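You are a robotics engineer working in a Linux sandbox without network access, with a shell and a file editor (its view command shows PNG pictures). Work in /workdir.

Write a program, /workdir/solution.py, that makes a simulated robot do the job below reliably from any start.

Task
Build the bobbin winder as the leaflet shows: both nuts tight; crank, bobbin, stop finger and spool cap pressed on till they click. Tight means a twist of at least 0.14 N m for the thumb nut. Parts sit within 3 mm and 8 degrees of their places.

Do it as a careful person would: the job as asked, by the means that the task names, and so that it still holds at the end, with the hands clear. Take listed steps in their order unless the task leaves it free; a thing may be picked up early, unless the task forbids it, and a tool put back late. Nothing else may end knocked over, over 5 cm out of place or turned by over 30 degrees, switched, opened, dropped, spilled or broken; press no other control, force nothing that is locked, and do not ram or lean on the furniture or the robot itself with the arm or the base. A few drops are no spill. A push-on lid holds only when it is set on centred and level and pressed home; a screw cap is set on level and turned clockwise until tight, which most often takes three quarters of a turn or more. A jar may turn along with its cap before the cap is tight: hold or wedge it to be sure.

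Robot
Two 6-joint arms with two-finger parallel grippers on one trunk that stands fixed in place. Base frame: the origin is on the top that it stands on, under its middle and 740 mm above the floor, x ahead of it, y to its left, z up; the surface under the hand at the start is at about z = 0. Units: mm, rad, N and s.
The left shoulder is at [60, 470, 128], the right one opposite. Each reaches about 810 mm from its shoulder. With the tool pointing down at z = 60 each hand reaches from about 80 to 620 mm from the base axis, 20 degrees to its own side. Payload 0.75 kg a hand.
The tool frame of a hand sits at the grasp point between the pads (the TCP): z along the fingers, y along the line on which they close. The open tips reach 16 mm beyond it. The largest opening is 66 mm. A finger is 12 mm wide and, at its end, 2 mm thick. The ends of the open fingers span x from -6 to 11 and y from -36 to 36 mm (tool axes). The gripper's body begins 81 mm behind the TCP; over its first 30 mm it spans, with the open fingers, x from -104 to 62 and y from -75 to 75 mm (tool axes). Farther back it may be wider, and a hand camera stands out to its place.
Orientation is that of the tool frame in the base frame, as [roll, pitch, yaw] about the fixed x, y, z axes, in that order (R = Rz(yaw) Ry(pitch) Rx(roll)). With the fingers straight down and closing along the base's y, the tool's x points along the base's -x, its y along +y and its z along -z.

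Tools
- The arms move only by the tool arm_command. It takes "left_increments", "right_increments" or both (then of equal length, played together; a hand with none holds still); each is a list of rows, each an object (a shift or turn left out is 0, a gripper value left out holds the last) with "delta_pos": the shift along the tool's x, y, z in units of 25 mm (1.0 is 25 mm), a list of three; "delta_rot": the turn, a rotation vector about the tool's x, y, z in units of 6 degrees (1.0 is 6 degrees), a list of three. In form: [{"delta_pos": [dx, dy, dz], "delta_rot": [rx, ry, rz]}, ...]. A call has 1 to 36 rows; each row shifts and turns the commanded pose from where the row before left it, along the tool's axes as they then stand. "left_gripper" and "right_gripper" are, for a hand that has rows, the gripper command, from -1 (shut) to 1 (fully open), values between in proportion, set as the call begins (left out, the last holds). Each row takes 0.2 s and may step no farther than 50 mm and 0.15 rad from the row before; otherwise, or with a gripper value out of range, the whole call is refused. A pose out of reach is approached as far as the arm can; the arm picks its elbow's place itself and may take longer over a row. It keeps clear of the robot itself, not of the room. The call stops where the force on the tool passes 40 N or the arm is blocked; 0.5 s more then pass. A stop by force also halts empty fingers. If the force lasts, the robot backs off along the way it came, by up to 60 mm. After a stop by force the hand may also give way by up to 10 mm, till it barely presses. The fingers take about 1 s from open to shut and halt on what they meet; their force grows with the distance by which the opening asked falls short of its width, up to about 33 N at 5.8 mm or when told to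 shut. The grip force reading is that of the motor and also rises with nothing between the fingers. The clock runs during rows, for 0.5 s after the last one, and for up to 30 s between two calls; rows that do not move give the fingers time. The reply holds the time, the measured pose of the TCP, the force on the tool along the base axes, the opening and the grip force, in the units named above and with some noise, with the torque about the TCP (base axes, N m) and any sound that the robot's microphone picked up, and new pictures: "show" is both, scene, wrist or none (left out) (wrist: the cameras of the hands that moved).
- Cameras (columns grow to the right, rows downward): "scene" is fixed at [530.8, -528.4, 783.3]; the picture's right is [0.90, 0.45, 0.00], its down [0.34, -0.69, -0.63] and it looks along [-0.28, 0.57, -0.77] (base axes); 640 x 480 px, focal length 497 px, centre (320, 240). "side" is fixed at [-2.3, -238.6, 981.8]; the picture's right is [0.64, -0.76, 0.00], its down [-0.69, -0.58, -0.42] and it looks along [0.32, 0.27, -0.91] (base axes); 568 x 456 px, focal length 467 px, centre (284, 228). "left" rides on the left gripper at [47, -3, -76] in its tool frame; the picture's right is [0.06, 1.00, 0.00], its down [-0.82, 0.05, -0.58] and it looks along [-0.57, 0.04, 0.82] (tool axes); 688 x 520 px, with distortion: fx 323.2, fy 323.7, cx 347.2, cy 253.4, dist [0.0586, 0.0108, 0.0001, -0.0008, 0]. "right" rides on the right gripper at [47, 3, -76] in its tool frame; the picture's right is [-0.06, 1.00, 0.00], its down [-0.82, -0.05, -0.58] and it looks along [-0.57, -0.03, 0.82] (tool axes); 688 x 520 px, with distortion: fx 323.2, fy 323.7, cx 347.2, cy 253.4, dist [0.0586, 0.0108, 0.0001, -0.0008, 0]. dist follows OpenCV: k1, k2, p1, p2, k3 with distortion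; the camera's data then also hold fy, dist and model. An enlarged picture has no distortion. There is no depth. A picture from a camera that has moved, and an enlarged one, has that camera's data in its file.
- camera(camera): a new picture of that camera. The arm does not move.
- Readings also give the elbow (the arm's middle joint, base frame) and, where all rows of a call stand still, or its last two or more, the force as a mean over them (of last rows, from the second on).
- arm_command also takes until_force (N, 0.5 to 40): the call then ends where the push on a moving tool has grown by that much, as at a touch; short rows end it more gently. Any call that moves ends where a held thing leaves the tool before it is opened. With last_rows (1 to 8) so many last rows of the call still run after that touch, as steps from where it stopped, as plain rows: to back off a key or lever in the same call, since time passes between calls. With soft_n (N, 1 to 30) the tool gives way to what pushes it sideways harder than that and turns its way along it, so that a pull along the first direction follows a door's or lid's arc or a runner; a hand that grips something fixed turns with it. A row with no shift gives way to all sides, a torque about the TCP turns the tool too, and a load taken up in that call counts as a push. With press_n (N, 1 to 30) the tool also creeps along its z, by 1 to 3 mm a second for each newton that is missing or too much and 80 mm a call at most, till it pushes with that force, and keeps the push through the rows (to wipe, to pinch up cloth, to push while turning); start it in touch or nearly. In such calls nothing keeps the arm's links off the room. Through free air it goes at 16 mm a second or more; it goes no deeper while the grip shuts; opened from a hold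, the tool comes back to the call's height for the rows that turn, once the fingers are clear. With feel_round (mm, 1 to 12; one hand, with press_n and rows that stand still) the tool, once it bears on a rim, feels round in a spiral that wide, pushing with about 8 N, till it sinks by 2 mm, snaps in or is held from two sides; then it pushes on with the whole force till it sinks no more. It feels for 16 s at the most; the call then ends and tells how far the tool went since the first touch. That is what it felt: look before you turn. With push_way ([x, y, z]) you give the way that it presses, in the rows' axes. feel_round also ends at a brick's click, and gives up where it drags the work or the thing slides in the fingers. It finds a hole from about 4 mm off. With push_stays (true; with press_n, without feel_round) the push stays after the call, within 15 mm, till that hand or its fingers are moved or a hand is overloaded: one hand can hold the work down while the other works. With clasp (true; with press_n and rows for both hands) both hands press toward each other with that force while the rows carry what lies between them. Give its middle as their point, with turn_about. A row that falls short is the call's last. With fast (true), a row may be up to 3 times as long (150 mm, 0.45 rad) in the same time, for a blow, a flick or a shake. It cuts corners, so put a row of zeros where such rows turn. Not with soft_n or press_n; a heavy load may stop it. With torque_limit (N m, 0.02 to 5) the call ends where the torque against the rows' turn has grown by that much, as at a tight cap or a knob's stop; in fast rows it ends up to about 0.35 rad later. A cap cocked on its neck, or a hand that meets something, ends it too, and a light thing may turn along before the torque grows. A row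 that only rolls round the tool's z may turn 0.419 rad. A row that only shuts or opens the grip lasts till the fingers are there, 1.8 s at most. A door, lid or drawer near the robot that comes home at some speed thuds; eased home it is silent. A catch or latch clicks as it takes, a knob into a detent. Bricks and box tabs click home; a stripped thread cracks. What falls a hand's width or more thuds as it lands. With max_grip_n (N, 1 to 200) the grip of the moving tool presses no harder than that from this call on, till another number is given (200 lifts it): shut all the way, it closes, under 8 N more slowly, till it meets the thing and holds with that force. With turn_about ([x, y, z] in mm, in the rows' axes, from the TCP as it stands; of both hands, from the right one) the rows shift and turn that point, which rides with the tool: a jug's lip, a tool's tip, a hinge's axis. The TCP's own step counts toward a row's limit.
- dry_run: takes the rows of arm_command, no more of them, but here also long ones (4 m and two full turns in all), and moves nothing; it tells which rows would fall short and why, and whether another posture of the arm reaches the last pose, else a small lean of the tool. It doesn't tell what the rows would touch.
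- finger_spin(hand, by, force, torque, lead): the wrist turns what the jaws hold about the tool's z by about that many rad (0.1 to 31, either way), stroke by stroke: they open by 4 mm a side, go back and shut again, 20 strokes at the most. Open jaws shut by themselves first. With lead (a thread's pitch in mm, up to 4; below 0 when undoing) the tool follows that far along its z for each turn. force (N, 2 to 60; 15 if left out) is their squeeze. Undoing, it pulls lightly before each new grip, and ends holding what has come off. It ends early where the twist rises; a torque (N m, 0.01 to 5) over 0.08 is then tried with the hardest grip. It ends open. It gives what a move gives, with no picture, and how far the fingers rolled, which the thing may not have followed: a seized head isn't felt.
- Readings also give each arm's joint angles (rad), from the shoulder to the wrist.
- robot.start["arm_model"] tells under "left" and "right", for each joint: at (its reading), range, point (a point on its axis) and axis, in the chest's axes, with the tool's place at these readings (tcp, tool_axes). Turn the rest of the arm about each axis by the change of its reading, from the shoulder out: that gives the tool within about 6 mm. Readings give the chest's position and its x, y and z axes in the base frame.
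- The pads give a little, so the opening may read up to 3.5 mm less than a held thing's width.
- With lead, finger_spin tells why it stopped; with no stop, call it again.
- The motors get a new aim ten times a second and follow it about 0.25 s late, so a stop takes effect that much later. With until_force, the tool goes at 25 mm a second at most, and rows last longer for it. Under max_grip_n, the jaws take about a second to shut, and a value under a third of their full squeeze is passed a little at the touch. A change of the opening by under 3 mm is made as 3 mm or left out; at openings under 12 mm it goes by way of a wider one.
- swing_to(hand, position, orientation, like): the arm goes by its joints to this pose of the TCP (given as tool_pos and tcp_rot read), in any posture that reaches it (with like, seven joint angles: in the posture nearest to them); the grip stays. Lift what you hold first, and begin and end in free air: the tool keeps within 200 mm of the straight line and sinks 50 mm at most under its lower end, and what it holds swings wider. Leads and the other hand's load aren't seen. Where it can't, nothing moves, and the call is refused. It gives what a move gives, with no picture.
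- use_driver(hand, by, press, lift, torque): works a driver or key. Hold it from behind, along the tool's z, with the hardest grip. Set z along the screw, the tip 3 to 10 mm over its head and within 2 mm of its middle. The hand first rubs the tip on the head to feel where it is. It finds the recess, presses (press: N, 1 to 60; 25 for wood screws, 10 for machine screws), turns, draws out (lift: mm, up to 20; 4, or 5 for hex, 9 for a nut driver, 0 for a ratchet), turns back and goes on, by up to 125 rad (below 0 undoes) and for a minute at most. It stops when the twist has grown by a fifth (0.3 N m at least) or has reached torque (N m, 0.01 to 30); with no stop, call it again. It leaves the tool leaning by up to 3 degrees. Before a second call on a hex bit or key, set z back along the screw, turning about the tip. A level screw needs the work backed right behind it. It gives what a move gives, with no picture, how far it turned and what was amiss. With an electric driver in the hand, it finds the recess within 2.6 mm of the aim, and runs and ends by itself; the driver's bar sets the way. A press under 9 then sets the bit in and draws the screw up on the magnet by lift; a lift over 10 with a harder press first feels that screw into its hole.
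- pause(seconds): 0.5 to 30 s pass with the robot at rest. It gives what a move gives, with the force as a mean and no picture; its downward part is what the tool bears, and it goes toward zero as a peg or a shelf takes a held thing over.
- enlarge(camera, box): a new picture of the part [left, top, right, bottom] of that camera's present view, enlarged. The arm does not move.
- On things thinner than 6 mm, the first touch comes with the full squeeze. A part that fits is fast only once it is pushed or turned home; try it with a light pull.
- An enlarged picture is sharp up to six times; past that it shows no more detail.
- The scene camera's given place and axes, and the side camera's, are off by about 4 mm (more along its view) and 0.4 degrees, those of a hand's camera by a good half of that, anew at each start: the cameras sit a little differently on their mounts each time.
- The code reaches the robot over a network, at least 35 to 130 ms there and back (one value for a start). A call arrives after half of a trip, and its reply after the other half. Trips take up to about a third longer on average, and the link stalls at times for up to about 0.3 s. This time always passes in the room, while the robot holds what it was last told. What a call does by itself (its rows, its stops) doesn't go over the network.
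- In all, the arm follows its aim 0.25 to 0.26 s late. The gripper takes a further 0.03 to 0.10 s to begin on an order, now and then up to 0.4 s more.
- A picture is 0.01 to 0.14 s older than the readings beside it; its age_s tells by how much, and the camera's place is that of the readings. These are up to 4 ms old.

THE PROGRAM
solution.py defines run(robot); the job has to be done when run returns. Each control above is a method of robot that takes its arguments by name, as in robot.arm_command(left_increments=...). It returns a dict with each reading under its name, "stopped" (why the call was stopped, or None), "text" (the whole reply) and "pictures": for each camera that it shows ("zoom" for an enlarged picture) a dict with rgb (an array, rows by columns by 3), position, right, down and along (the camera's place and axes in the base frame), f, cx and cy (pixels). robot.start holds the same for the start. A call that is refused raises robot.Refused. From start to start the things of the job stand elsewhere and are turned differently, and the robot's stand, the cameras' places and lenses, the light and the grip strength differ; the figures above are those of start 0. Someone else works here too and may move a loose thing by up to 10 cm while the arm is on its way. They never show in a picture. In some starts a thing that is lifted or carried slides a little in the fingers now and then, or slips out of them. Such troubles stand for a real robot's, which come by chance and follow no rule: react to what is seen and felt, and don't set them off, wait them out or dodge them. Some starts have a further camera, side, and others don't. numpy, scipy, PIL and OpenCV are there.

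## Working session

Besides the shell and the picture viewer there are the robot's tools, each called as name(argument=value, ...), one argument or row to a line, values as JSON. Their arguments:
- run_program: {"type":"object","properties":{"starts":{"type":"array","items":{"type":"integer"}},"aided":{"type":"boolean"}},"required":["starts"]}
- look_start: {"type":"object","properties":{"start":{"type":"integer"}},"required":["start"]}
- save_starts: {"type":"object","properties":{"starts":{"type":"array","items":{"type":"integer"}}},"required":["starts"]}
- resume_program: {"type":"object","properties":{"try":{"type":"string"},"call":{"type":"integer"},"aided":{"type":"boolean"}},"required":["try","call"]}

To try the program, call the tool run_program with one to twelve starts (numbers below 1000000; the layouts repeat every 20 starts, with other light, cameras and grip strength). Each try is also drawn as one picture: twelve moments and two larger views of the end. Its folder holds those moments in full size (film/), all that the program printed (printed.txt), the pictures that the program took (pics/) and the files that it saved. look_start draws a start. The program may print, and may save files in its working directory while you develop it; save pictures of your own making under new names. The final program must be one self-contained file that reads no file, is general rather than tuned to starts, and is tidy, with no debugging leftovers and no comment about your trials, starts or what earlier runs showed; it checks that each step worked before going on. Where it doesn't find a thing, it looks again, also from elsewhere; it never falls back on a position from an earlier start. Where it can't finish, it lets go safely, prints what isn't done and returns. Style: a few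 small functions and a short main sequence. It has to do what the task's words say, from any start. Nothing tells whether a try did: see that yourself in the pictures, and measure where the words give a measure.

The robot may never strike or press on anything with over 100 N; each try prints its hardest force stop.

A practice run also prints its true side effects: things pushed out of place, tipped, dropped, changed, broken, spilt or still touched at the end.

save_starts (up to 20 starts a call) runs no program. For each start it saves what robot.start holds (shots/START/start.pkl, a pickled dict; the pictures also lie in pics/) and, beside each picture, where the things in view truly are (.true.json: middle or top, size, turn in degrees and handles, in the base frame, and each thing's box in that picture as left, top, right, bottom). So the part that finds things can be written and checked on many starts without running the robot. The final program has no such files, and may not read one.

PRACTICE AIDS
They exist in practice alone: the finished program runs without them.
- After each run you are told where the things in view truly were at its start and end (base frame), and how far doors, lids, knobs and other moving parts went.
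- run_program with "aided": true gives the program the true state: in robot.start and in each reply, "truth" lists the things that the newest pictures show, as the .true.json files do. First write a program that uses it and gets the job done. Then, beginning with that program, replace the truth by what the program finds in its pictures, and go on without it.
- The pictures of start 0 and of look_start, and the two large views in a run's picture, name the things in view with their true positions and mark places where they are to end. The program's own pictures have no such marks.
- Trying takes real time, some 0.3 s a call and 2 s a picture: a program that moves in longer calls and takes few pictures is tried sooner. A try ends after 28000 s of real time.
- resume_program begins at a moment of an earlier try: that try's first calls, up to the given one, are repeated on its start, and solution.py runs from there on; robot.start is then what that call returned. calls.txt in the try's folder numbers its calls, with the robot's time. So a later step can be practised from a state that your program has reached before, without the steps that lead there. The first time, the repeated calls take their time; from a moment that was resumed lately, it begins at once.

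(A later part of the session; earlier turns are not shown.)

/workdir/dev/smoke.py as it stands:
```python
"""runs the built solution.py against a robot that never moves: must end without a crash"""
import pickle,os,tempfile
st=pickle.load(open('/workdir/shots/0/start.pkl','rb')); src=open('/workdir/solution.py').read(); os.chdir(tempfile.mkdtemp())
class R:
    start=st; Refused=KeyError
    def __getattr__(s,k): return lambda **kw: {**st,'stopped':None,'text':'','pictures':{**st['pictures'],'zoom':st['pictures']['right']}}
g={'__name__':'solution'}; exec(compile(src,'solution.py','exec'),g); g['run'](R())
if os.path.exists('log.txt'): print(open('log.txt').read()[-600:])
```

```bash
cd /workdir && cat src/80_work.py
```

```text
# ------------------------------------------------------------------ measuring closely


class Bench:
    """The robot, and what is known of the things on the table."""

    def __init__(self, robot):
        self.robot, self.arms = robot, [Arm(robot, side) for side in ("right", "left")]
        self.parts, self.base, self.leaflet = kit(), None, None
        plate, guide, pin, felt = (self.parts[k] for k in (4, 10, 11, 12))
        self.rests = [Rest("bridge rest", PLATE_REST, (plate, 0, 12)),
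                      Rest("pin rest", PIN_REST, (pin, 52.3, 8), (guide, 0, 8), (felt, -52.3, 18))]

    def things(self, *without):
        """Everything that stands in the way, as pairs of shape and pose."""
        parts = [(part.shape, self.base @ part.seat if part.fitted else part.T)
                 for part in self.parts if part not in without and (part.fitted or part.T is not None)]
        rests = [(rest.shape, rest.T) for rest in self.rests if rest.T is not None]
        return [(FIXTURES, np.eye(4)), (LEAFLET, self.leaflet), (BASE, self.base), *rests, *parts]

    def ground(self, *without):
        """The relief of what loose parts may lie on."""
        loose = [part for part in self.parts if not part.fitted and part.shape is not PLATE]
        return Relief(self.things(*loose, *without)[2:], -2)


def spun(part, T):
    """The poses that a part at T may take by rolling between the pads."""
    yaws = np.linspace(-0.6, 0.6, 31) if part.shape in (CRANK, STOP) else [0]
    return [nudged(T, np.r_[0, 0, 0, yaw * T[:3, 2]], apply(T, part.hold.point)) for yaw in yaws]


def sight_part(bench, arm, part):
    """Measures closely where a part lies under the hand. Its rest, if it has one, shows the way."""
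    view = arm.zoom(arm.look(), around(apply(part.T, part.points), 12))
    turns = np.linspace(-3, 3, 7) / norm(part.points, axis=1).max() if part.yaws or askew(part.T) else [0]
    guesses, reach = [nudged(part.T, np.r_[0, 0, z, 0, 0, turn]) for z in (-3, 0, 3) for turn in turns], 12
    if part.rest:
        laden, guesses = part.rest.laden(), [T @ inv(part.T) @ part.rest.T for T in guesses]
        part.rest.place(best_match([view], lambda view, T: view.edges(laden, T, 0.5), guesses, reach)[0])
        guesses, reach = [lifted(part.T, z) for z in (-1.5, 0, 1.5)], 2.4
    others = [thing for thing in bench.things(part)[3:] if norm(thing[1][:2, 3] - part.T[:2, 3]) < 70]

    def edges(view, T):
        return view.edges(part.shape, T, 0.5, others)

    T, score = best_match([view], edges, guesses, reach)
    free = leeway(2, 3 if abs(part.T[2, 2]) < 0.999 else (0.5, 0.5, 3 * bool(part.yaws)))
    fit = fit_edges([view], edges, T, free, (1, 0.5, 0.25, 0.12))
    log('  seen', bench.robot.n, gap(fit.T, part.T) * DEG, 'score %.2f share %.2f' % (score, fit.share)); save(f'{bench.robot.n:04d}_seen', view, [edges(view, fit.T)[::2]]); rec('seen', part.name, view, fit.T)  #dev
    if score + fit.share < 0.88:
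        part.lose(part.T[:3, 3])
        raise Trouble(f"the {part.name} is not where it was")
    part.T = fit.T


def sight_held(arm, part, wide):
    """Measures the part's pose in the hand afresh: it may have slid or swung between the pads."""
    T, axes, pinch = arm.hand @ part.held, arm.hand[:3, :3], apply(arm.hand, TIP - (0, 0, 5))
    view = arm.zoom(wide, around(apply(T, part.points), 2 + 5 * bool(part.yaws)))

    def edges(view, T):
        return view.edges(part.shape, T, 0.4)

    T = best_match([view], edges, spun(part, T), 1.5 * (part.shape in (CRANK, STOP)), 0.5)[0]
    swings = [nudged(T, np.r_[x * axes[:, 0], turn * axes[:, 1]], pinch)
              for x in (-3, 0, 3) for turn in np.linspace(-0.24, 0.24, 9)]
    free = np.kron(np.eye(2), axes) @ leeway((1, 0.5, 0.7), 1.5 if part.yaws else (0.5, 1.5, 0))
    kept, slid = (fit_edges([view], edges, guess, free, (1, 0.5, 0.25, 0.12), pinch)
                  for guess in (T, best_match([view], edges, swings, 7, 0.6, axes.T[1:])[0]))
    fit = slid if slid.share > kept.share + 0.03 else kept
    log('  held', arm.robot.n, gap(inv(arm.hand) @ fit.T, part.held) * DEG, 'tilt %.1f share %.2f %.2f' % (tilt_of(fit.T) * 57.3, kept.share, slid.share), 'pinch', apply(inv(arm.hand) @ fit.T, part.hold.point)); save(f'{arm.robot.n:04d}_held', view, [edges(view, fit.T)[::2]]); rec('held', part.name, view, fit.T, hand=arm.hand, guess=T)  #dev
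    part.held = inv(arm.hand) @ fit.T


def base_edges(bench, *hiding):
    """The edges of the base and what is fitted to it, as a function of view and pose."""
    shapes = [(BASE, np.eye(4))] + [(part.shape, part.seat) for part in bench.parts if part.fitted]

    def edges(view, T):
        placed = [(shape, T @ seat) for shape, seat in shapes]
        solid = [*hiding, (BASE[1:], placed[0][1])] + placed[1:]
        return np.vstack([view.edges(shape, at, 0.7, [s for s in solid if s[1] is not at])
                          for shape, at in placed])
    return edges


def sight_base(bench, arm, wide, spot, *hiding):
    """The base's pose as this hand's camera sees it round a spot in the base's frame."""
    spot, edges = apply(bench.base, spot), base_edges(bench, *hiding)
    box = np.array([(x, y, z) for x in (-32, 32) for y in (-32, 32) for z in (-25, 0)])
    view = arm.zoom(wide, spot + box)
    fit = fit_edges([view, wide], edges, bench.base, leeway(3, 0.5), (2, 1, 0.5, 0.25, 0.15), spot)
    if fit.share < 0.58:
        turns = [nudged(bench.base, np.r_[0, 0, 0, 0, 0, turn], spot) for turn in np.linspace(-0.1, 0.1, 9)]
        guess = best_match([wide], edges, turns, 16, 1)[0]
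        fit = max(fit, fit_edges([view, wide], edges, guess, leeway(3, 0.5), (1, 0.5, 0.25, 0.15), spot),
                  key=lambda fit: fit.share)
    log('  base', bench.robot.n, np.r_[apply(fit.T @ inv(bench.base), spot) - spot, gap(fit.T, bench.base)[3:]] * DEG, 'share %.2f' % fit.share); save(f'{bench.robot.n:04d}_base', view, [edges(view, fit.T)[::2]])  #dev
    if fit.share < 0.45:
        arm.rise(100, 20)
        found = first_sight(arm, edges, 0.56)[1].T
        bench.base = upright(*found[:2, 3], 0, yaw_of(found))
        raise Trouble("the base is not where it was")
    shift = spot - apply(fit.T @ inv(bench.base), spot)
    bench.base = nudged(bench.base, np.r_[-shift[:2], 0, 0, 0, wrap(yaw_of(fit.T) - yaw_of(bench.base))], spot)
    return fit.T, view


def sight_mate(bench, part, base, view, *hiding):
    """How far the tip of a loose shaft or pin that the part goes on stands off its place."""
    below = [other for other in bench.parts if other.fitted and norm((other.seat - part.seat)[:2, 3]) < 1]
    mate = max(below, key=lambda other: other.top, default=None)
    if mate is None:
        return np.eye(4)
    T = base @ mate.seat

    def edges(view, at):
        rows = view.edges(mate.shape, at, 0.2, hiding)
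        return rows[rows[:, 2] > T[2, 3] + mate.points[:, 2].max() - 10]

    guess = best_match([view], edges, [T], 4 if mate.shape is PIN else 1, 0.25)[0]
    fit = fit_edges([view], edges, guess, leeway((1, 1, 0.1)), (0.5, 0.25, 0.12))
    log('  mate', mate.name, gap(fit.T, T)[:3], 'share %.2f' % fit.share); save(f'{bench.robot.n:04d}_mate', view, [edges(view, fit.T)[::2]])  #dev
    return fit.T @ inv(T) if fit.share > 0.5 else np.eye(4)


def sight_seated(bench, arm, part):
    """Looks at a part that was let go on its mate. Gives its seat and its step from there."""
    wide = arm.look()
    base = sight_base(bench, arm, wide, part.seat[:3, 3], (part.shape, bench.base @ part.seat))[0]
    seat = base @ part.seat
    span = np.vstack([apply(lifted(seat, z), part.points) for z in (0, min(part.lead, 25))])
    view = arm.zoom(wide, around(span, 4 + 3 * bool(part.yaws)))
    others = [(BASE[1:], base)] + [(other.shape, base @ other.seat) for other in bench.parts if other.fitted]

    def edges(view, T):
        return view.edges(part.shape, T, 0.4, others)

    guesses = [lifted(T, z) for T in spun(part, seat) for z in np.arange(-1, part.lead + 2, 0.7)]
    guess, score = best_match([view], edges, guesses, 0.8)
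    free = leeway((0.5, 0.5, 2), (1, 1, 4 * bool(part.yaws)))
    fit = fit_edges([view], edges, guess, free, (1, 0.5, 0.25, 0.12))
    log('  inspect', bench.robot.n, gap(fit.T, seat) * DEG, 'score %.2f share %.2f' % (score, fit.share)); save(f'{bench.robot.n:04d}_insp', view, [edges(view, fit.T)[::2]]); part.shape is NUT or rec('insp', part.name, view, fit.T, seat=seat)  #dev
    step = gap(fit.T, seat)
    return seat, step if score + fit.share > 1.04 and step[2] > -4.5 and norm(step[:2]) < 5 else None

# ------------------------------------------------------------------ taking and putting


def pick(bench, part, plan):
    """Takes a part up."""
    arm = plan.arm
    make_way(bench, arm)
    arm.grip(opening(part.hold.width, part.hold.cramped))
    tips = apply(part.T @ plan.grasp, TIP)[2]
    rise = max(apply(part.T, part.points)[:, 2].max() - tips + 12, 30)
    travel(arm, lifted(part.T @ plan.grasp, rise), bench.things())
    sight_part(bench, arm, part)
    T, part.touched = part.T @ plan.grasp, True
    arm.go(lifted(T, rise - 6), lifted(T, 14), pace=8)
    arm.hover(T, TIP, 6, 0.9)
    arm.sink(T[2, 3], firmest=3)
    arm.rest()
    if norm(arm.tips - apply(T, TIP)) > 6:
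        raise Trouble(f"the fingers did not get to the {part.name}")
    arm.grip(0, part.force)
    log('  grasp', gap(arm.hand, T) * DEG, 'width', arm.width)  #dev
    if not holding(arm, part):
        raise Trouble(f"the fingers missed the {part.name}")
    held = inv(arm.hand) @ part.T
    part.held, part.rest = pose((0, -apply(held @ plan.grasp, TIP)[1], 0)) @ held, None
    arm.rise(22, 5)


def holding(arm, part):
    return -4 < arm.width - part.hold.width < 1.5


def in_hand(part):
    return part.held is not None and not part.free and holding(part.arm, part)


def set_down(bench, part, plan):
    """Puts the held part on the free place that the plan names."""
    arm, width = plan.arm, part.hold.width
    travel(arm, lifted(plan.goal @ inv(part.held), 25), bench.things(part), apply(part.held, part.points))
    sight_held(arm, part, arm.look())
    T = plan.goal @ inv(part.held)
    arm.hover(T, TIP, 6, 2)
    arm.sink(T[2, 3] - 5, firmest=3.5)
    log('  set down', gap(arm.hand @ part.held, plan.goal) * DEG, arm.force)  #dev
    placed = pose(gap(arm.hand @ part.held, plan.goal)[:3] * (1, 1, 0)) @ plan.goal
    arm.rest()
    arm.grip(opening(width))
    part.T, part.held, part.moves = placed, None, part.moves + 1


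def put_away(bench, part):
    """Stands a part that the hand still holds on the table."""
    part.arm.rise(25, 4)
    part.arm.sync()
    plan = standing_plan(bench, part, part.arm, inv(part.held), Room(bench, part), 6)
    if plan is None:
        raise Failure(f"there is no place to put the {part.name} down")
    set_down(bench, part, plan)


def line_up(bench, part, plan):
    """Carries the part to where the camera sees both it and its seat, then over the seat. Gives
    the hand's pose with the part seated."""
    arm, things, load = plan.arm, bench.things(part), apply(part.held, part.points)
    T = lifted(bench.base @ plan.goal @ inv(part.held), part.lead + 12)
    aside = min(norm(part.points[:, :2], axis=1).max(), 27) + 8
    beside = pose(-aside * unit(T[:3, 0] * (1, 1, 0))) @ T
    points = apply(beside, np.vstack([load, hand_cloud(arm.width)]))
    beside = within_reach(arm, lifted(beside, max(Relief(things, 6).depth(points) + 8, 0)))
    travel(arm, beside, things, load)
    wide = arm.look()
    sight_held(arm, part, wide)
    hiding = part.shape, arm.hand @ part.held
    base, view = sight_base(bench, arm, wide, (*part.seat[:2, 3], part.entry), hiding)
    seated = sight_mate(bench, part, base, view, hiding) @ base @ plan.goal @ inv(part.held)
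    arm.go(lifted(seated, max(beside[2, 3] - seated[2, 3], part.lead + 14)), pace=8)
    return seated


def engage(arm, part, seated, feel):
    """Starts the part on its mate, if asked feeling for it, and tells whether it went on."""
    entry, foot = lifted(seated, part.lead), part.held[:3, 3]
    def st(tag): log('  ', tag, arm.robot.n, np.r_[apply(arm.hand, foot) - apply(entry, foot), gap(arm.hand, entry)[3:]] * DEG, 'F', arm.force, 'w', arm.width)  #dev
    engage.st = st  #dev
    arm.hover(entry, foot, 5, 0.45)
    went = arm.sink(entry[2, 3] - 4.5, 1.8)
    st('engage %s' % went)  #dev
    if feel and not went:
        arm.send([arm.aim], may_stop=True, press_n=5, feel_round=3, push_way=(-arm.hand[2, :3]).tolist())
        went = arm.hand[2, 3] < entry[2, 3] - 2.7
        st('felt %s' % went)  #dev
    return went


def slide_down(arm, part, seated):
    """Takes the started part down its mate, and tells whether it kept on it."""
    if part.shape is NUT:
        arm.rest()
        arm.roll(WIND - arm.wrist, 0.2, torque_limit=0.05)
    else:
        arm.go(lifted(seated, -1), pace=4, free=False)
        engage.st('down lead %.1f' % part.lead)  #dev
    return norm(gap(arm.hand @ part.held, seated @ part.held)[:2]) < 4


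def put_on(bench, part, plan):
    """Gets the held part onto its mate, down as far as it goes, and lets it go."""
    arm = plan.arm
    arm.clicked = False
    for attempt in range(6):
        seated = line_up(bench, part, plan)
        if engage(arm, part, seated, attempt >= 2) and slide_down(arm, part, seated):
            break
        arm.rise(max(seated[2, 3] + part.lead - arm.hand[2, 3], 0) + 14, 4)
        arm.sync()
    else:
        raise Trouble(f"the {part.name} would not go on")
    arm.rest()
    arm.grip(part.width + 6 if part.shape is NUT else opening(part.width))
    part.free = True

# ------------------------------------------------------------------ making fast


def straddle(arm, T, point):
    """Brings the hand down, turned as it is, till one of its points is at the origin of T."""
    goal = pose(T[:3, 3] - apply(arm.hand, point)) @ arm.hand
    arm.go(lifted(goal, max(arm.hand[2, 3] - goal[2, 3], 14)), lifted(goal, 14), pace=8)
    arm.hover(goal, point, 5, 0.7)
    arm.sink(goal[2, 3], firmest=3)


def grip_nut(arm, part, T, offset, force):
    """Takes hold of the nut at T, with its axis so far off the middle of the pads."""
    level = hand_at((0, 0, 0), yaw_of(arm.hand) + np.pi)
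    arm.go(pose(arm.hand[:3, 3], level[:3, :3]))
    straddle(arm, lifted(T, 5.7), TIP - (offset, 0, 0))
    arm.grip(0, force)
    if not holding(arm, part):
        raise Trouble("the fingers missed the nut")
    arm.rest()


def tighten(arm):
    """Turns slowly on till the pads slip, and gives the twist that it reached."""
    twists = []
    for _ in range(6):
        arm.roll(0.07, 0.025)
        twists.append(arm.twist)
    log('   tighten', arm.robot.n, twists, arm.width)  #dev
    arm.roll(-0.015)
    return sorted(twists)[-2]


def back_off(arm, part, width):
    """Lets go of a part on its mate and rises to where the camera sees it."""
    if abs(arm.width - part.width) < 3:
        arm.grip(width)
    arm.rise(part.top + 27 - arm.tips[2])
    if arm.width < part.width:
        arm.grip(width)


def screw_down(bench, arm, part):
    """Runs a nut down by strokes of the wrist and tightens it. Tells whether it is on its stud."""
    stalls, proofs = 0, 0
    for _ in range(24):
        back_off(arm, part, part.width + 6)
        arm.roll((0 if stalls else -WIND) - arm.wrist)
        arm.sync()
        seat, step = sight_seated(bench, arm, part)
        if step is None or proofs >= 2:
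            return step is not None
        height, T = step[2], lifted(seat, max(step[2] - 1, 0))
        if stalls and height < min(2 + 0.8 * stalls, 4.4):
            grip_nut(arm, part, T, 0, 200)
            twist = tighten(arm)
            proofs += sum(twist > level for level in TIGHT)
            stalls *= twist > 0.13
        else:
            grip_nut(arm, part, T, 1.7, 15)
            stopped = arm.roll(WIND - arm.wrist, 0.2, torque_limit=0.05 if height < 2.7 else 0.1)
            stalls = stalls + 1 if stopped and height < 4.4 else 0
            log('   stroke', arm.robot.n, apply(arm.hand, (1.0, 0, 16.2)) - T[:3, 3], 'q6 %.2f' % arm.wrist, arm.force, arm.twist, arm.width, stopped)  #dev
    raise Failure(f"the {part.name} did not get tight")


def turn_back(arm, part, T, angle):
    """Turns a part that sits askew on its mate."""
    straddle(arm, lifted(T, part.pinch - 3), TIP)
    arm.grip(0, 15)
    arm.go(nudged(arm.hand, np.r_[0, 0, 0, -angle * UP], T[:3, 3]), free=False)
    log('   turned back', arm.robot.n, angle * 57.3, arm.width, arm.twist)  #dev
    arm.rest()


def push_home(arm, part, T):
    """Presses the part at T down with the tips of the half shut fingers."""
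    width, top = part.face
    arm.grip(width)
    straddle(arm, lifted(T, top), TIP + (np.clip(-30 * arm.hand[2, 0], -4, 4), 0, 0))
    arm.press(36 if part.clicks else 12)
    arm.rest()


def take_off(bench, arm, part, T):
    """Takes a part that is upside down off its mate and lays it aside."""
    straddle(arm, lifted(T, part.pinch - 3), TIP)
    arm.grip(0)
    part.held, part.free = inv(arm.hand) @ T, False
    put_away(bench, part)
    part.T = part.T @ pose((0, 0, part.points[:, 2].max()), (np.pi, 0, 0))


def press_down(bench, arm, part):
    """Sees a part home on its mate. Tells whether it is on there at all. After a fall the stop
    finger may be upside down, which shows only in that it does not click."""
    pushes = 0
    for _ in range(7):
        back_off(arm, part, opening(part.width))
        arm.sync()
        seat, step = sight_seated(bench, arm, part)
        if step is None:
            return False
        T = lifted(seat, max(step[2], 0))
        if part.shape is STOP and part.setbacks and pushes > 1 and not arm.clicked:
            take_off(bench, arm, part, T)
            return False
        if part.shape in (CRANK, STOP) and abs(step[5]) > (0.12 if arm.clicked else 0.07):
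            turn_back(arm, part, T, step[5])
        elif step[2] > 2.2 or part.clicks and not arm.clicked:
            push_home(arm, part, T)
            pushes += 1
        else:
            return True
    raise Failure(f"the {part.name} did not go home")

# ------------------------------------------------------------------ the job


def fetch(bench, part):
    """Takes the part to its mate, or to a place from which it can be taken there."""
    find(bench, part)
    part.misses.append(middle_of(part.shape, part.T))
    plan = choose_plan(bench, part)
    log('PLAN', part.name, plan.arm.side, bench.robot.n, 'seated' if plan.seated else plan.goal[:3, 3], 'yaw %.0f %.0f lean %.0f' % ((yaw_of(part.T @ plan.grasp) * 57.3 + 180) % 360, (yaw_of(plan.goal @ plan.grasp) * 57.3 + 180) % 360, 180 - tilt_of(plan.grasp) * 57.3))  #dev
    part.plan, part.arm, part.free = plan, plan.arm, False
    pick(bench, part, plan)
    part.misses.pop()
    (put_on if plan.seated else set_down)(bench, part, plan)


def follow_up(bench, part):
    """Sees to a part that the hand has let go, missed or lost."""
    arm, tips = part.arm, part.arm.tips
    arm.rest()
    if part.held is not None and norm((bench.base @ part.seat @ inv(part.held) @ pose(TIP))[:2, 3] - tips[:2]) < 40:
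        part.fitted = (screw_down if part.shape is NUT else press_down)(bench, arm, part)
    if not part.fitted:
        arm.grip(max(arm.width, opening(part.width)))
        arm.rise(40)
        if part.held is not None:
            part.lose(tips)
    part.arm = part.held = None


def build_in(bench, part):
    """Brings a part to its place and makes it fast there, starting anew after any trouble."""
    for _ in range(24):
        try:
            if part.arm is None:
                fetch(bench, part)
            elif not in_hand(part):
                follow_up(bench, part)
            elif part.plan.seated and not part.stands_alone and part.setbacks < 4:
                put_on(bench, part, part.plan)
            else:
                put_away(bench, part)
        except Trouble as trouble:
            print(f"{part.name}: {trouble}")
            part.setbacks += 1
            log('TROUBLE', bench.robot.n, trouble, part.arm and (part.arm.tips, part.arm.width))  #dev
        if part.fitted:
            return
    raise Failure(f"the {part.name} could not be fitted")


def withdraw(bench, arm):
    """Lets go of what the hand holds and takes it clear of the work."""
    for part in bench.parts:
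        if part.arm is arm and in_hand(part):
            put_away(bench, part)
    if not arm.parked:
        arm.rest()
        arm.grip(min(arm.width + 10, 66))
        arm.rise(40)
        park(arm, UNKNOWN if bench.base is None else bench.things() + UNKNOWN)


def build(bench):
    if bench.base is not None: return [build_in(bench, part) or checkpoint(bench, str(k)) for k, part in enumerate(bench.parts) if not part.fitted]  #dev
    for arm in bench.arms:
        park(arm)
    bench.base, bench.leaflet = calibrate(bench.arms)
    survey(bench)
    checkpoint(bench, 'found')  #dev
    for part in bench.parts:
        build_in(bench, part)
        checkpoint(bench, str(bench.parts.index(part)))  #dev


def attempt(step, bench, *arguments):
    try:
        step(bench, *arguments)
    except (Trouble, Failure, bench.robot.Refused) as reason:
        print("Stopped:", reason)
        log('FAILED', bench.robot.n, reason)  #dev


def run(robot):
    robot = Counted(robot)  #dev
    bench = Bench(robot)
    bench = resumed(robot) or bench  #dev
    attempt(build, bench)
    for arm in bench.arms:
        attempt(withdraw, bench, arm)
    left = [part.name for part in bench.parts if not part.fitted]
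    print("Not fitted: " + ", ".join(left) if left else "The bobbin winder is built.")
    log('END', robot.clock)  #dev
```

```bash
cd /workdir && export OMP_NUM_THREADS=1 && python3 dev/build.py dev/m_none.py && python3 -W ignore dev/smoke.py | tail -5 && cat src/70_plan.py
```

```text
2010 lines
Not fitted: drive wheel, idler hub, rubber tyre, spindle, bridge plate, thumb nut, thumb nut, bobbin, crank, stop finger, thread guide, spool pin, felt pad, thread spool, spool cap
START 17:46:16
FAILED 24 the base was not found
END 0.0


# ------------------------------------------------------------------ choosing arm, grasp and goal

# The grasp is the hand's pose in the part's frame. The goal is the part's pose: in the base's
# frame if it is the seat, else at a free place on the table.
Plan = namedtuple("Plan", "arm grasp goal seated")
# A hold pinches the part at a point where it is that wide. A cramped one opens the fingers less,
# goes less deep and may brush the neighbours.
Hold = namedtuple("Hold", "point width yaws cramped", defaults=[False])
SHIFTS = [(PLATE, [(x, 0, 0) for x in (-35, 35, -65, 65)]), (PIN, [(0, 0, z) for z in (-22, 18, -44)]),
          (GUIDE, [(0, 0, -18)])]
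ALL_WAYS = np.arange(24) * np.pi / 12
RAISING = -0.75, 0.75  # the leans with which a part can be both taken lying and put upright


def opening(width, cramped=False):
    return width + (6 if cramped else 11)


def holds(part):
    """The ways in which the fingers can pinch a part as it now lies, the best first."""
    yaws = part.yaws or ALL_WAYS
    if askew(part.T) and (part.lying or not part.yaws):
        yaws = np.add(ALONG, np.arctan2(part.T[2, 1], part.T[2, 0]))
    usual = [Hold((0, 0, part.pinch), part.width, yaws)]
    if part.shape is STOP:
        usual = [*usual, Hold((8.35, 0, part.pinch), 30.7, ACROSS)][part.lying:]
    if part.shape is CRANK and part.lying:
        usual = [Hold((33.1, 0, 19), 14.2, ACROSS)]
    shifts = [(0, 0, 0), *next((shifts for shape, shifts in SHIFTS if shape is part.shape), [])]
    return usual + [hold._replace(point=np.add(hold.point, shift), cramped=True) for hold in usual for shift in shifts]


def grasps(part, leans):
    """Grasps that lean so far from the part's axis, none deeper than what it lies on allows."""
    found, floor = [], 0 if part.rest else part.lowest(part.T)
    depth = 1.5 if part.hold.cramped else 3 if part.lying else 5
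    for grasp in (hand_at(part.hold.point, yaw, lean) for lean in leans for yaw in part.hold.yaws):
        hand = part.T @ grasp
        space = (apply(hand, FINGER[:2])[:, 2].min() - floor - 0.3) / max(-hand[2, 2], 0.3)
        found.append(grasp @ pose((1.0 * (part.shape is NUT), 0, min(depth, space))))
    return found


def cheapest(options):
    """The pair of cost and option with the least cost; the option is None if none is possible."""
    cost, option = min(options, key=lambda pair: pair[0], default=(np.inf, None))
    return cost, option if cost < np.inf else None


class Room:
    """Tells how easily an arm can have its hand at a pose on a part. After setbacks it judges
    with some caprice, so that other ways get their turn."""

    def __init__(self, bench, part):
        self.reliefs = [Relief(bench.things(part), margin) for margin in (0, 4, 10)]
        self.points = hand_cloud(opening(part.hold.width, part.hold.cramped))
        self.overlap = 8 if part.hold.cramped else 2
        self.caprice, self.dice = min(0.6 * part.setbacks, 2.4), np.random.default_rng(part.setbacks)

    def cost(self, arm, T, rise=45):
        depths = [relief.depth(apply(T, self.points)) - self.overlap for relief in self.reliefs]
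        q = arm.posture(T) if depths[0] < 0 else None
        if q is None or arm.posture(lifted(T, rise)) is None:
            return np.inf
        awkward = 0.1 * abs(q[5]) + abs(q[3]) + 3 * max(0.8 - q[2], 0) + 3 * max(-0.4 - q[1], 0)
        return awkward + 3 * (depths[1] > 0) + 0.7 * (depths[2] > 0) + self.caprice * self.dice.random()

    def takes(self, arm, T, grasps):
        """The costs and grasps with which the arm can take a part at T, the easiest first."""
        options = sorted(((self.cost(arm, T @ grasp), grasp) for grasp in grasps), key=lambda pair: pair[0])
        return ((cost, grasp) for cost, grasp in options if cost < np.inf and arm.admits(T @ grasp))

    def take(self, arm, T, grasps):
        return next(self.takes(arm, T, grasps), (np.inf, None))

    def put(self, arm, grasp, goals, rise=45):
        return cheapest((self.cost(arm, goal @ grasp, rise), goal) for goal in goals)


def direct_plan(bench, part, room):
    """The best way to take a part straight to its seat, and its cost."""
    best = np.inf, None
    yaws = ALONG if part.shape is GUIDE else [0] if part.yaws else ALL_WAYS
    seats = [bench.base @ part.seat @ upright(0, 0, 0, yaw) for yaw in yaws]
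    for lean in RAISING if part.lying else [0] if part.shape is NUT else [0, -0.15, 0.15, -0.3, 0.3]:
        for arm in bench.arms if best[0] > 8 * abs(lean) + 0.5 else []:
            for cost, grasp in islice(room.takes(arm, part.T, grasps(part, [lean])), 2 if part.yaws else 1):
                more, goal = room.put(arm, grasp, seats, part.lead + 30)
                if goal is not None:
                    plan = Plan(arm, grasp, inv(bench.base) @ goal, True)
                    best = cheapest([best, (cost + more + 8 * abs(lean), plan)])
    return best


def free_places(bench, part, arm):
    """Clear places on the table in easy reach of an arm; first those that suit the arm nearest
    to the part's seat as well."""
    seat = (bench.base @ part.seat)[:3, 3]
    nearest = min((other.shoulder for other in bench.arms), key=lambda point: norm(point - seat))
    relief = Relief(bench.things(part), min(norm(part.points[:, :2], axis=1).max(), 45) + 20)

    def handy(place, shoulder):
        return 260 < norm((place - shoulder)[:2]) < 550

    def detour(place):
        return norm(place - part.T[:3, 3]) + norm(place - seat) + 0.7 * norm(place - nearest)

    places = [np.array([x, y, 0.0]) for x in range(60, 440, 20) for y in range(-400, 401, 20)]
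    places = [place for place in places if relief.depth(place[None]) <= 0 and handy(place, arm.shoulder)]
    return sorted(places, key=lambda place: (not handy(place, nearest), detour(place)))


def standing_plan(bench, part, arm, grasp, room, limit, attitude=np.eye(4), then=None):
    """A way, cheaper than the limit, to put the part on a free place in this attitude, and if
    asked so that one of these grasps can take it then."""
    for place in free_places(bench, part, arm)[:180:3]:
        goals = [pose(place, yaw * UP) @ part.grounded(attitude) for yaw in ALL_WAYS[::2]]
        goals = [goal for goal in goals if room.reliefs[2].depth(apply(goal, part.points)) < 1]
        if then:
            goals = [goal for goal in goals if room.take(arm, goal, then)[0] < 0.4 * limit]
        cost, goal = room.put(arm, grasp, goals)
        if cost < limit:
            return Plan(arm, grasp, goal, False)
    return None


def next_stage(part, grasp):
    """The attitude in which a grasp leaves the part, and the grasps that it is then ready for."""
    if grasp[2, 2] < -0.65:
        return np.eye(4), None
    if askew(part.T):
        return part.T, grasps(part, RAISING)
    sides = [part.T @ pose(turn=turn * grasp[:3, 1]) for turn in ACROSS]
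    return min(sides, key=lambda T: (T @ grasp)[2, 2]), None


def staged_plan(bench, part, room):
    """A way to stand the part on a better place, to lay it down ready for raising, or to turn it
    from its head onto its side."""
    if not part.lying:
        groups = [{-lean, lean} for lean in (0, 0.08, 0.15, 0.3, 0.45, 0.6, 0.75)]
    elif askew(part.T):
        groups = [RAISING] * part.stands_alone + [(-1.57, 1.57), (-1.25, 1.25, -1.9, 1.9)]
    else:
        groups = [np.add(RAISING, np.pi)]
    for limit, leans, arm in product((2.5, 6), groups, bench.arms):
        cost, grasp = room.take(arm, part.T, grasps(part, leans))
        plan = cost < limit and standing_plan(bench, part, arm, grasp, room, limit, *next_stage(part, grasp))
        if plan:
            return plan
    return None


def choose_plan(bench, part):
    """Straight to the seat where that is easy, else by way of a free place."""
    depth = bench.ground(part).depth(apply(part.T, part.points))
    if not part.rest and abs(depth) < 6:
        part.T = lifted(part.T, depth)
    for rank, hold in enumerate(holds(part)):
        part.hold = hold
        room = Room(bench, part)
        indirect = rank or part.lying and part.stands_alone
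        cost, plan = (np.inf, None) if indirect else direct_plan(bench, part, room)
        if plan is None or cost > 4 and not (part.rest or part.lying or part.moves):
            plan = staged_plan(bench, part, room) or plan
        if plan:
            return plan
    raise Trouble(f"the {part.name} is out of reach")
```

```bash
cd /workdir && cat src/75_find.py src/40_parts.py
```

```text
# ------------------------------------------------------------------ finding the parts

Suspect = namedtuple("Suspect", "thing shape attitude handicap")
TABLE_TOP = [block(0, 0, 900, 900, -1, 0)]
TABLE = np.stack(np.meshgrid(np.arange(-70, 580, CELL), np.arange(-600, 600, CELL), 0.0), -1)[:, :, 0]
# Fingertips, yaw and lean of the left hand for views that cover its half of the table.
SURVEY = [((300, 510, 220), 0), ((260, 210, 260), 0.8), ((100, 110, 260), 0), ((260, 110, 260), 1.57),
          ((260, 160, 260), 0)]
# The roll and pitch with which fallen parts come to rest, and a handicap for each: a leaning fit
# is freer than the others, while undersides and shiny flanks show their edges less.
SIDE, HEAD, LEANING = (0, 1.57, 0), (3.14, 0, -0.15), (0, 0.42, 0.08)
FALLEN = [(CRANK, [(1.54, 0.08, 0), (-1.54, 0.08, 0)]), (STOP, [(1.57, 0.17, 0), (-1.57, 0.17, 0)]),
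          (PLATE, [(0.42, 0, 0.08), (-0.42, 0, 0.08)]), (SPINDLE, [SIDE, (0, 1.77, 0)]),
          (NUT, [SIDE, HEAD, LEANING]), (BOBBIN, [(0, 1.57, -0.1), LEANING]),
          (HUB, [(0, 1.9, 0), LEANING]), (TYRE, [SIDE, LEANING]),
          *((shape, [SIDE]) for shape in (GUIDE, PIN, SPOOL))]


def attitudes(part):
    """The part in each way that it may rest. Untouched parts but for the crank stand upright."""
    ways = [(0, 0, 0)]
    if part.touched or part.shape is CRANK:
        ways += next((ways for shape, ways in FALLEN if shape is part.shape), [LEANING])
    for *turn, handicap in ways:
        T = pose(turn=Rotation.from_euler("xy", turn).as_matrix())
        yield Suspect(part, part.shape, part.grounded(T), handicap)


def suspects(bench):
    """All that is still to be found."""
    found = [Suspect(rest, rest.laden(), np.eye(4), 0) for rest in bench.rests if rest.T is None]
    lost = {id(part.shape): part for part in bench.parts[::-1]
            if part.T is None and not part.rest and not part.fitted}
    return found + [suspect for part in lost.values() for suspect in attitudes(part)]


def boards(bench):
    """What the missing things may lie on, as pairs of shape and pose."""
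    fallen = any(suspect.thing.touched for suspect in suspects(bench))
    raised = [(shape, T) for shape, T in bench.things() if fallen and shape in (BASE, PLATE, PIN_REST)]
    return [(TABLE_TOP, np.eye(4))] + raised


def hidden_floor(view, things, level):
    """The cells of a level floor that these things hide from the camera, with a margin."""
    mask = np.zeros(TABLE.shape[:2], np.uint8)
    for shape, T in things:
        for solid in shape:
            sight = apply(T, cloud([solid], 12)) - view.eye
            flat = view.eye[:2] + sight[:, :2] * (view.eye[2] - level) / np.maximum(-sight[:, 2:], 40)
            cells = ((flat - TABLE[0, 0, :2]) / CELL).round().astype(np.int32)
            cv2.fillConvexPoly(mask, cv2.convexHull(cells), 1)
    return cv2.dilate(mask, np.ones((7, 7))) > 0


def patches(bench, view, board, at):
    """The outlines of what the picture shows on a board besides the known things."""
    radius, level = np.add(board[0].profile[-1], (0, at[2, 3]))
    floor = TABLE + level * UP
    things = [(shape[1:] if shape is board else shape, T) for shape, T in bench.things()]
    shade = cv2.GaussianBlur(np.log(view.rgb + 25), (0, 0), 1.2)
    slope = np.hypot(cv2.Sobel(shade, -1, 1, 0), cv2.Sobel(shade, -1, 0, 1)).max(2) / 8
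    near = norm(floor - view.eye, axis=2) < min(1.6 * view.eye[2], 500)
    near &= (np.abs(apply(inv(at), floor))[..., :2] - radius + 4.5 < (board[0].hx, board[0].hy)).all(2)
    busy = (view.sample(slope, view.pixels(floor)) > 0.03) & view.sees(floor) & near
    busy = (busy & ~hidden_floor(view, things, level)).astype(np.uint8)
    busy = cv2.morphologyEx(busy, cv2.MORPH_CLOSE, np.ones((3, 3)))
    outlines = cv2.findContours(busy, cv2.RETR_EXTERNAL, cv2.CHAIN_APPROX_NONE)[0]
    outlines = [floor[line[:, 0, 1], line[:, 0, 0]].astype(np.float32) for line in outlines]
    outlines = [line for line in outlines if min(cv2.minAreaRect(line[:, :2].copy())[1]) > 9]
    return sorted(outlines, key=len, reverse=True)


def paints(view):
    """The paint that each pixel shows."""
    r, g, b = np.moveaxis(np.log(tints(view) + 0.03), -1, 0)
    return np.select([r - g > 0.4, b - r > 0.4, g - b > 0.2, g < -1.1, g > 0.1],
                     [RED, BLUE, YELLOW, DARK, PLAIN | YELLOW], PLAIN)


def silhouette(view, shape, T):
    mask = np.zeros(view.blind.shape, np.uint8)
    for solid in shape:
        for span in zip(solid.profile, solid.profile[1:]):
            pixels = view.pixels(apply(T, cloud([solid._replace(profile=span)], 4)))
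            cv2.fillConvexPoly(mask, cv2.convexHull(pixels.round().astype(np.int32)), 1)
    return mask


def blemish(view, painted, suspect, T):
    """How much speaks against a suspect at T: strange paint on it, its paint round it on the
    table, or that the picture does not show it whole. On the base it mirrors strange paint."""
    inside, points = silhouette(view, suspect.shape, T), apply(T, cloud(suspect.shape))
    rim = cv2.dilate(inside, np.ones((7, 7))) > cv2.dilate(inside, np.ones((3, 3)))
    own, raised = suspect.thing.paints, points[:, 2].min() > 6
    strange = ((painted & own == 0) & (inside > 0)).sum() / max(inside.sum(), 1)
    spilt = ((painted & own > 0) & (painted & PLAIN == 0) & rim).sum() / max(rim.sum(), 1)
    hidden = 1 - view.sees(points).mean()
    allowed = 0.4 if raised else 0.02 if own & PLAIN else 0.2
    return 2 * max(strange - allowed, 0) + max(spilt - 0.1, 0) * (not raised) + 2 * max(hidden - 0.05, 0)


def lodged(view, ground, part, T):
    """T, brought along the line of sight till the part is clear of the ground."""
    sight = view.eye - middle_of(part.shape, T)
    poses = (pose(rise * sight / sight[2]) @ T for rise in range(0, 25, 2))
    return next((T for T in poses if ground.depth(apply(T, part.points)) < 1), T)


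def match(view, patch, suspect, ground):
    """The suspect's likeliest pose in a patch, and how well its edges match there."""
    attitude = lifted(suspect.attitude, patch[0, 2])
    points = apply(attitude, cloud(suspect.shape))
    middle, radius = cv2.minEnclosingCircle(points[:, :2].astype(np.float32))
    centre, extent = cv2.minEnclosingCircle(patch[:, :2].copy())
    if not (0.3 if suspect.thing.touched else 0.55) * radius < extent < radius + 70:
        return attitude, 0
    centre = view.on_level(view.pixels(np.r_[centre, patch[0, 2]]), points[:, 2].mean())[0]
    reach = abs(extent - radius) + 8
    turns = any(solid.hx for solid in suspect.shape) or askew(attitude)
    step = max(reach / (12 if turns else 25), radius / 30, 1)
    yaws = np.linspace(0, 2 * np.pi, int(2.5 * radius / step) if turns else 1, False)
    start = pose((-middle[0], -middle[1], 0)) @ attitude

    def edges(view, T):
        return view.edges(suspect.shape, T, max(radius / 25, 0.7))

    T = best_match([view], edges, [upright(*centre[:2], 0, yaw) @ start for yaw in yaws], reach, step)[0]
    leaning = 0.2 < tilt_of(T) < 0.8
    if suspect.thing.touched and not leaning:
        T = lodged(view, ground, suspect.thing, T)
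    pivot, found = apply(T @ inv(start), (0, 0, patch[0, 2])), []
    propped = leaning or suspect.shape is PLATE
    free = leeway(3, 6) if propped else leeway((3, 3, 1.5), (0.5, 0.5, 5 * turns))
    for turn in [0, np.pi] if radius > 60 else [0]:
        guess = best_match([view], edges, [nudged(T, np.r_[0, 0, 0, 0, 0, turn], pivot)], step, step / 2)[0]
        fit = fit_edges([view], edges, guess, free, (step, step / 2, 0.5, 0.3), pivot)
        found.append(best_match([view], edges, [fit.T], 0, 0.5))
    return max(found, key=lambda pair: pair[1])


def identify(bench, wide, painted, view, patch, least):
    """Tells which missing thing a patch shows, if any, and notes its place."""
    taken, ground, best = Relief(bench.things(), 0), bench.ground(), (least, None, None)
    for suspect in suspects(bench):
        T, score = match(view, patch, suspect, ground)
        middle = middle_of(suspect.shape, T)
        score -= suspect.handicap + 0.1 * missed(suspect.thing, middle)
        if score > best[0] and taken.depth(middle[None]) < 0:
            log('    suspect', suspect.thing.name, '%.2f %.2f' % (score, blemish(wide, painted, suspect, T)), middle, tilt_of(T)) if VERBOSE else 0  #dev
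            score -= blemish(wide, painted, suspect, T)
            best = max(best, (score, suspect.thing, T), key=lambda found: found[0])
    if best[1]:
        best[1].place(best[2])
        log('  found', best[1].name, '%.2f' % best[0], best[2][:3, 3], 'tilt %.0f' % (tilt_of(best[2]) * 57.3))  #dev


def search(bench, arm, least):
    """Looks for the missing things among what the hand's camera shows."""
    wide, tried = arm.look(), []
    rec('survey', arm.side, wide, bench.base)  #dev
    painted = paints(wide)
    while suspects(bench) and len(tried) < 20:
        fresh = [patch for board in boards(bench) for patch in patches(bench, wide, *board)
                 if all(norm(patch.mean(0) - place) > 6 for place in tried)]
        if not fresh:
            return
        tried.append(fresh[0].mean(0))
        view = arm.zoom(wide, around(fresh[0], 12))
        rec('patch', arm.side, view, None, patch=fresh[0])  #dev
        identify(bench, wide, painted, view, fresh[0], least)


def make_way(bench, arm):
    """Gets the other arm out of this one's way, and this one's fingers clear of things."""
    for other in bench.arms:
        if other is not arm and not other.parked:
            park(other, bench.things())
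    points = apply(arm.hand, np.vstack([hand_cloud(width) for width in (0, 22, 44, 66)]))
    depth = Relief(bench.things(), 4).depth(points)
    if depth > -4:
        arm.rise(depth + 8, 10)
    arm.sync()


def look_from(bench, arm, poses, least):
    """Searches from one pose after the other for as long as something is missing. A thing is
    taken as found where it matches at least so well."""
    things = bench.things() + UNKNOWN
    relief, points = Relief(things, 12), hand_cloud(66)
    for T in poses:
        if suspects(bench) and arm.posture(T) is not None and relief.depth(apply(T, points)) < -10:
            make_way(bench, arm)
            if arm.width < 60:
                arm.grip(66)
            travel(arm, T, things)
            search(bench, arm, least)


def survey(bench):
    """Searches the whole table, if need be again from other sides and less strictly."""
    for turn, least in ((0, 0.5), (0.6, 0.41), (-0.6, 0.35)):
        for arm in bench.arms:
            poses = [hand_at((x, y * arm.sign, z - 80 * abs(turn)), (yaw + turn) * arm.sign, 0.5)
                     for (x, y, z), yaw in SURVEY]
            look_from(bench, arm, poses, least)


def look_round(bench, spot):
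    """Searches round a spot on the table from several sides."""
    arm = min(bench.arms, key=lambda arm: norm(arm.shoulder - spot))
    ways = [[arm.viewpoint(spot, 270, yaw * arm.sign, lean) for lean in (0.4, 0.1, -0.2, -0.5, 0.7)]
            for yaw in (0, -1.57, 1.57, -0.8, 0.8, -2.4)]
    ways = [[T for T in way if arm.posture(T) is not None][:1] for way in ways]
    look_from(bench, arm, sum(ways, [])[:4], 0.43)


def look_afresh(bench, spot):
    """Searches round a spot, not trusting the places of the things there: a fall may shift them."""
    loose = bench.rests + [part for part in bench.parts if not (part.rest or part.fitted)]
    near = {thing: thing.T for thing in loose if thing.T is not None and norm(thing.T[:3, 3] - spot) < 150}
    for thing in near:
        thing.place(None)
    look_round(bench, spot)
    for thing, T in near.items():
        thing.place(T if thing.T is None else thing.T)


def find(bench, part):
    """Makes sure that the part's place is known: searches where it was last, then all over."""
    if part.T is not None and not part.rest and missed(part, middle_of(part.shape, part.T)) > 1:
        part.lose(part.T[:3, 3])
    for look in look_round, look_afresh:
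        if part.T is None and part.last is not None:
            look(bench, part.last * (1, 1, 0))
    if part.T is None:
        survey(bench)
    if part.T is None and part.rest:
        part.rest = None
        find(bench, part)
    if part.T is None:
        raise Failure(f"the {part.name} was not found")

# ------------------------------------------------------------------ the kit, in the base's frame

PLAIN, RED, YELLOW, BLUE, DARK = 1, 2, 4, 8, 16
ROW, DECK = -14.0, 16.0  # of the row of shafts, and the height of the base's top
STUDS, WIND = (-90.0, 52.0), 2.7
TIGHT = 0.18, 0.22  # N m: a nut has to take the first twist twice, or the second once
WHEEL_Y, IDLER_Y, SPINDLE_Y = -45.0, -1.5, 23.9
POST, SOCKET, BOSS = (22.0, 23.9), (32.0, 62.1), (18.0, 95.1)


def peg(y, collar, collar_top, radius, top):
    return Solid([(collar, 16), (collar, collar_top), (radius, collar_top), (radius, top - 1.5),
                  (radius - 1, top)], ROW, y)


BASE = [Solid([(12.3, 0), (14.3, 2), (14.3, 13.9), (12.2, 16)], 0, 0, 37.6, 110.6),
        *(peg(y, 7, 34.4, 3, 53) for y in STUDS),
        peg(WHEEL_Y, 5.7, 18, 3, 34), peg(IDLER_Y, 5.7, 18, 3, 43), peg(SPINDLE_Y, 4.7, 18, 2, 32),
        Solid([(5, 16), (5, 50), (2.5, 50), (2.5, 57), (1.5, 58)], *POST),
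        block(*SOCKET, 7.3, 7.3, 16, 30), block(*SOCKET, 3.45, 3.45, 29.99, 30),
        Solid([(11, 16), (11, 30), (3.25, 30)], *BOSS)]


class Part:
    """A part of the kit. Its frame is at the foot of its hole. It ends at seat, and first meets
    its mate at the height entry. The fingers pinch it at that height, where it is that wide,
    with one of the yaws (any, if it is round). T is where it lies, if that is known, and misses
    are the places where it was gone for in vain. arm is the arm that works on it, and held its
    pose in that hand since it was taken up."""

    def __init__(self, name, shape, paints, seat, entry, pinch, width, yaws=(), force=200, clicks=False):
        self.name, self.shape, self.paints = name, shape, paints
        self.seat, self.entry, self.pinch, self.width = upright(*seat), entry, pinch, width
        self.yaws, self.force, self.clicks = yaws, force, clicks
        self.points, self.lead = cloud(shape, 4), entry - seat[2]
        self.top = seat[2] + self.points[:, 2].max()
        self.stands_alone = name not in ("thread guide", "spool pin")
        self.T = self.last = self.rest = self.arm = self.hold = self.held = self.plan = None
        self.touched = self.free = self.fitted = False
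        self.moves = self.setbacks = 0
        self.misses = []

    def place(self, T):
        self.T = T

    def lose(self, near):
        """It is not where it was. Its rest may have been moved with it, unless that was tried."""
        if self.rest and self.last is not None and norm(near - self.last) < 15:
            self.rest = None
        if self.rest:
            self.rest.place(None)
        self.T, self.last = None, near

    @property
    def face(self):
        """The opening and the height with which the fingertips bear on its top."""
        (_, before), (radius, z) = self.shape[0].profile[-2:]
        return (0, self.top - self.seat[2, 3]) if z > before else (2 * radius + 3, before)

    def lowest(self, T):
        return apply(T, self.points)[:, 2].min()

    def grounded(self, T):
        """T, shifted so that the part rests on the table at the origin."""
        return pose((*-T[:2, 3], -self.lowest(T))) @ T

    @property
    def lying(self):
        return int(tilt_of(self.T) > 0.8)


class Rest:
    """A stand for parts, each at a distance x from its middle and a height z."""

    paints, touched, misses = PLAIN | RED | YELLOW | DARK, False, ()

    def __init__(self, name, shape, *loads):
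        self.name, self.shape, self.loads, self.T = name, shape, loads, None
        for part, _, _ in loads:
            part.rest = self

    def laden(self):
        return self.shape + [solid for part, x, z in self.loads if part.rest
                             for solid in shifted(part.shape, x, z)]

    def place(self, T):
        self.T = T
        for part, x, z in self.loads:
            if part.rest:
                part.T = T if T is None else T @ pose((x, 0, z))


def middle_of(shape, T):
    return apply(T, cloud(shape)).mean(0)


def missed(thing, place):
    return sum(norm(place - miss) < 20 for miss in thing.misses)


def turned(*profile):
    return [Solid(profile)]


def holes(z, *places):
    return [Solid([(radius, z - 0.01), (radius, z)], x) for x, radius in places]


ALONG, ACROSS = (0, np.pi), (np.pi / 2, -np.pi / 2)
WHEEL = turned((27, 0), (27, 11.4), (26.5, 11.9), (7, 11.9), (7, 39), (6, 40), (4, 40), (4, 47), (3, 48))
WHEEL += holes(11.95, (0, 21), (0, 23))
HUB = turned((14.6, 0.1), (14.6, 1.6), (14.1, 2.1), (11, 2.1), (11, 12.5), (10, 14), (3.28, 14))
TYRE = turned((15.9, 0.2), (15.9, 8.4), (15.3, 9), (12, 9), (11, 8))
SPINDLE = turned((9.05, 0.1), (9.05, 13.8), (4, 13.8), (4, 31.5), (3.5, 32), (2.87, 32), (2.87, 43.8), (1.7, 45))
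PLATE = [block(0, 0, 85, 13.9, 0, 8), *holes(8, (71, 3.8), (26, 7.8), (-17.5, 3.8), (-42.9, 4.8), (-71, 3.8))]
NUT = turned((6.8, 0.7), (6.8, 4.8), (10.95, 4.8), (10.95, 12.4), (10.35, 13), (3.3, 13)) + holes(0.7, (0, 3.7))
BOBBIN = turned((10.35, 0.2), (10.35, 1.8), (9.25, 2.6), (9.25, 9.2), (10.35, 10), (10.35, 11.5), (9.85, 12),
                (4.1, 12), (2.85, 10.8))
CRANK = [*turned((8.97, 0.5), (8.97, 11.5), (4.26, 11.5)), block(24, 0, 16, 4.6, 0.8, 6.6),
         Solid([(4, 6.6), (7.1, 12.5), (7.1, 25.5), (4.4, 29)], 33.1)]
STOP = [*turned((7, 0.3), (7, 10.5), (6.5, 11), (2.73, 11)), block(15, 0, 8.7, 2.86, 0.4, 8.6)]
EYE = [(5.3 + 1.1 * np.sin(angle), -1.1 * np.cos(angle)) for angle in np.arange(12) * np.pi / 6]
GUIDE = [block(0, 0, 3.04, 3.04, 0, 35.5), Solid(EYE, frame=pose((0, 0, 41), (0, -np.pi / 2, 0)))]
PIN = turned((3, 0.5), (3, 81), (2, 82))
FELT = turned((17, 0), (17, 4), (3.6, 4))
SPOOL = turned((15, 0), (15, 2), (14, 2), (14, 50), (15, 50), (15, 52), (4.3, 52), (3.4, 51))
CAP = turned((16, 0.4), (16, 2.5), (9.6, 2.5), (9.6, 11.5), (9.1, 12), (3.25, 12))
PIN_REST = [block(0, 0, 75.3, 22, 0, 8), block(0, 0, 7.7, 7.7, 8, 22), Solid([(9, 8), (9, 22)], 52.3),
            Solid([(7, 8), (7, 18), (2.55, 18), (2.55, 26.5)], -52.3)]
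PLATE_REST = [block(-55, 0, 6, 25, 0, 12), block(55, 0, 6, 25, 0, 12), block(0, 0, 49, 6, 0, 4)]


def kit():
    """The parts in the order of the leaflet."""
    right = -np.pi / 2
    return [Part("drive wheel", WHEEL, RED | PLAIN | YELLOW, (ROW, WHEEL_Y, 18), 34, 27, 14),
            Part("idler hub", HUB, YELLOW, (ROW, IDLER_Y, 18), 43, 12, 22),
            Part("rubber tyre", TYRE, DARK | PLAIN, (ROW, IDLER_Y, 20.6), 32, 7.5, 32, force=4),
            Part("spindle", SPINDLE, PLAIN, (ROW, SPINDLE_Y, 18), 32, 8, 18),
            Part("bridge plate", PLATE, PLAIN, (ROW, -19, 34.4, right), 58, 4, 28, ALONG),
            *(Part("thumb nut", NUT, YELLOW, (ROW, y, 42.4), 53, 10, 22) for y in STUDS),
            Part("bobbin", BOBBIN, PLAIN | DARK, (ROW, SPINDLE_Y, 50), 63, 5.5, 21, clicks=True),
            Part("crank", CRANK, DARK | PLAIN | RED | YELLOW, (ROW, WHEEL_Y, 58, right), 66, 7, 18, ALONG, clicks=True),
            Part("stop finger", STOP, BLUE, (*POST, 50, np.pi), 58, 7, 14, ALONG, clicks=True),
            Part("thread guide", GUIDE, YELLOW | PLAIN, (*SOCKET, 16, right), 30, 27, 6, ACROSS),
            Part("spool pin", PIN, PLAIN, (*BOSS, 16), 30, 55, 6),
            Part("felt pad", FELT, RED, (*BOSS, 30), 98, 2, 34, force=4),
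            Part("thread spool", SPOOL, BLUE | PLAIN | DARK, (*BOSS, 34), 98, 41, 30),
            Part("spool cap", CAP, YELLOW, (*BOSS, 87), 98, 10, 19.2, clicks=True)]
```

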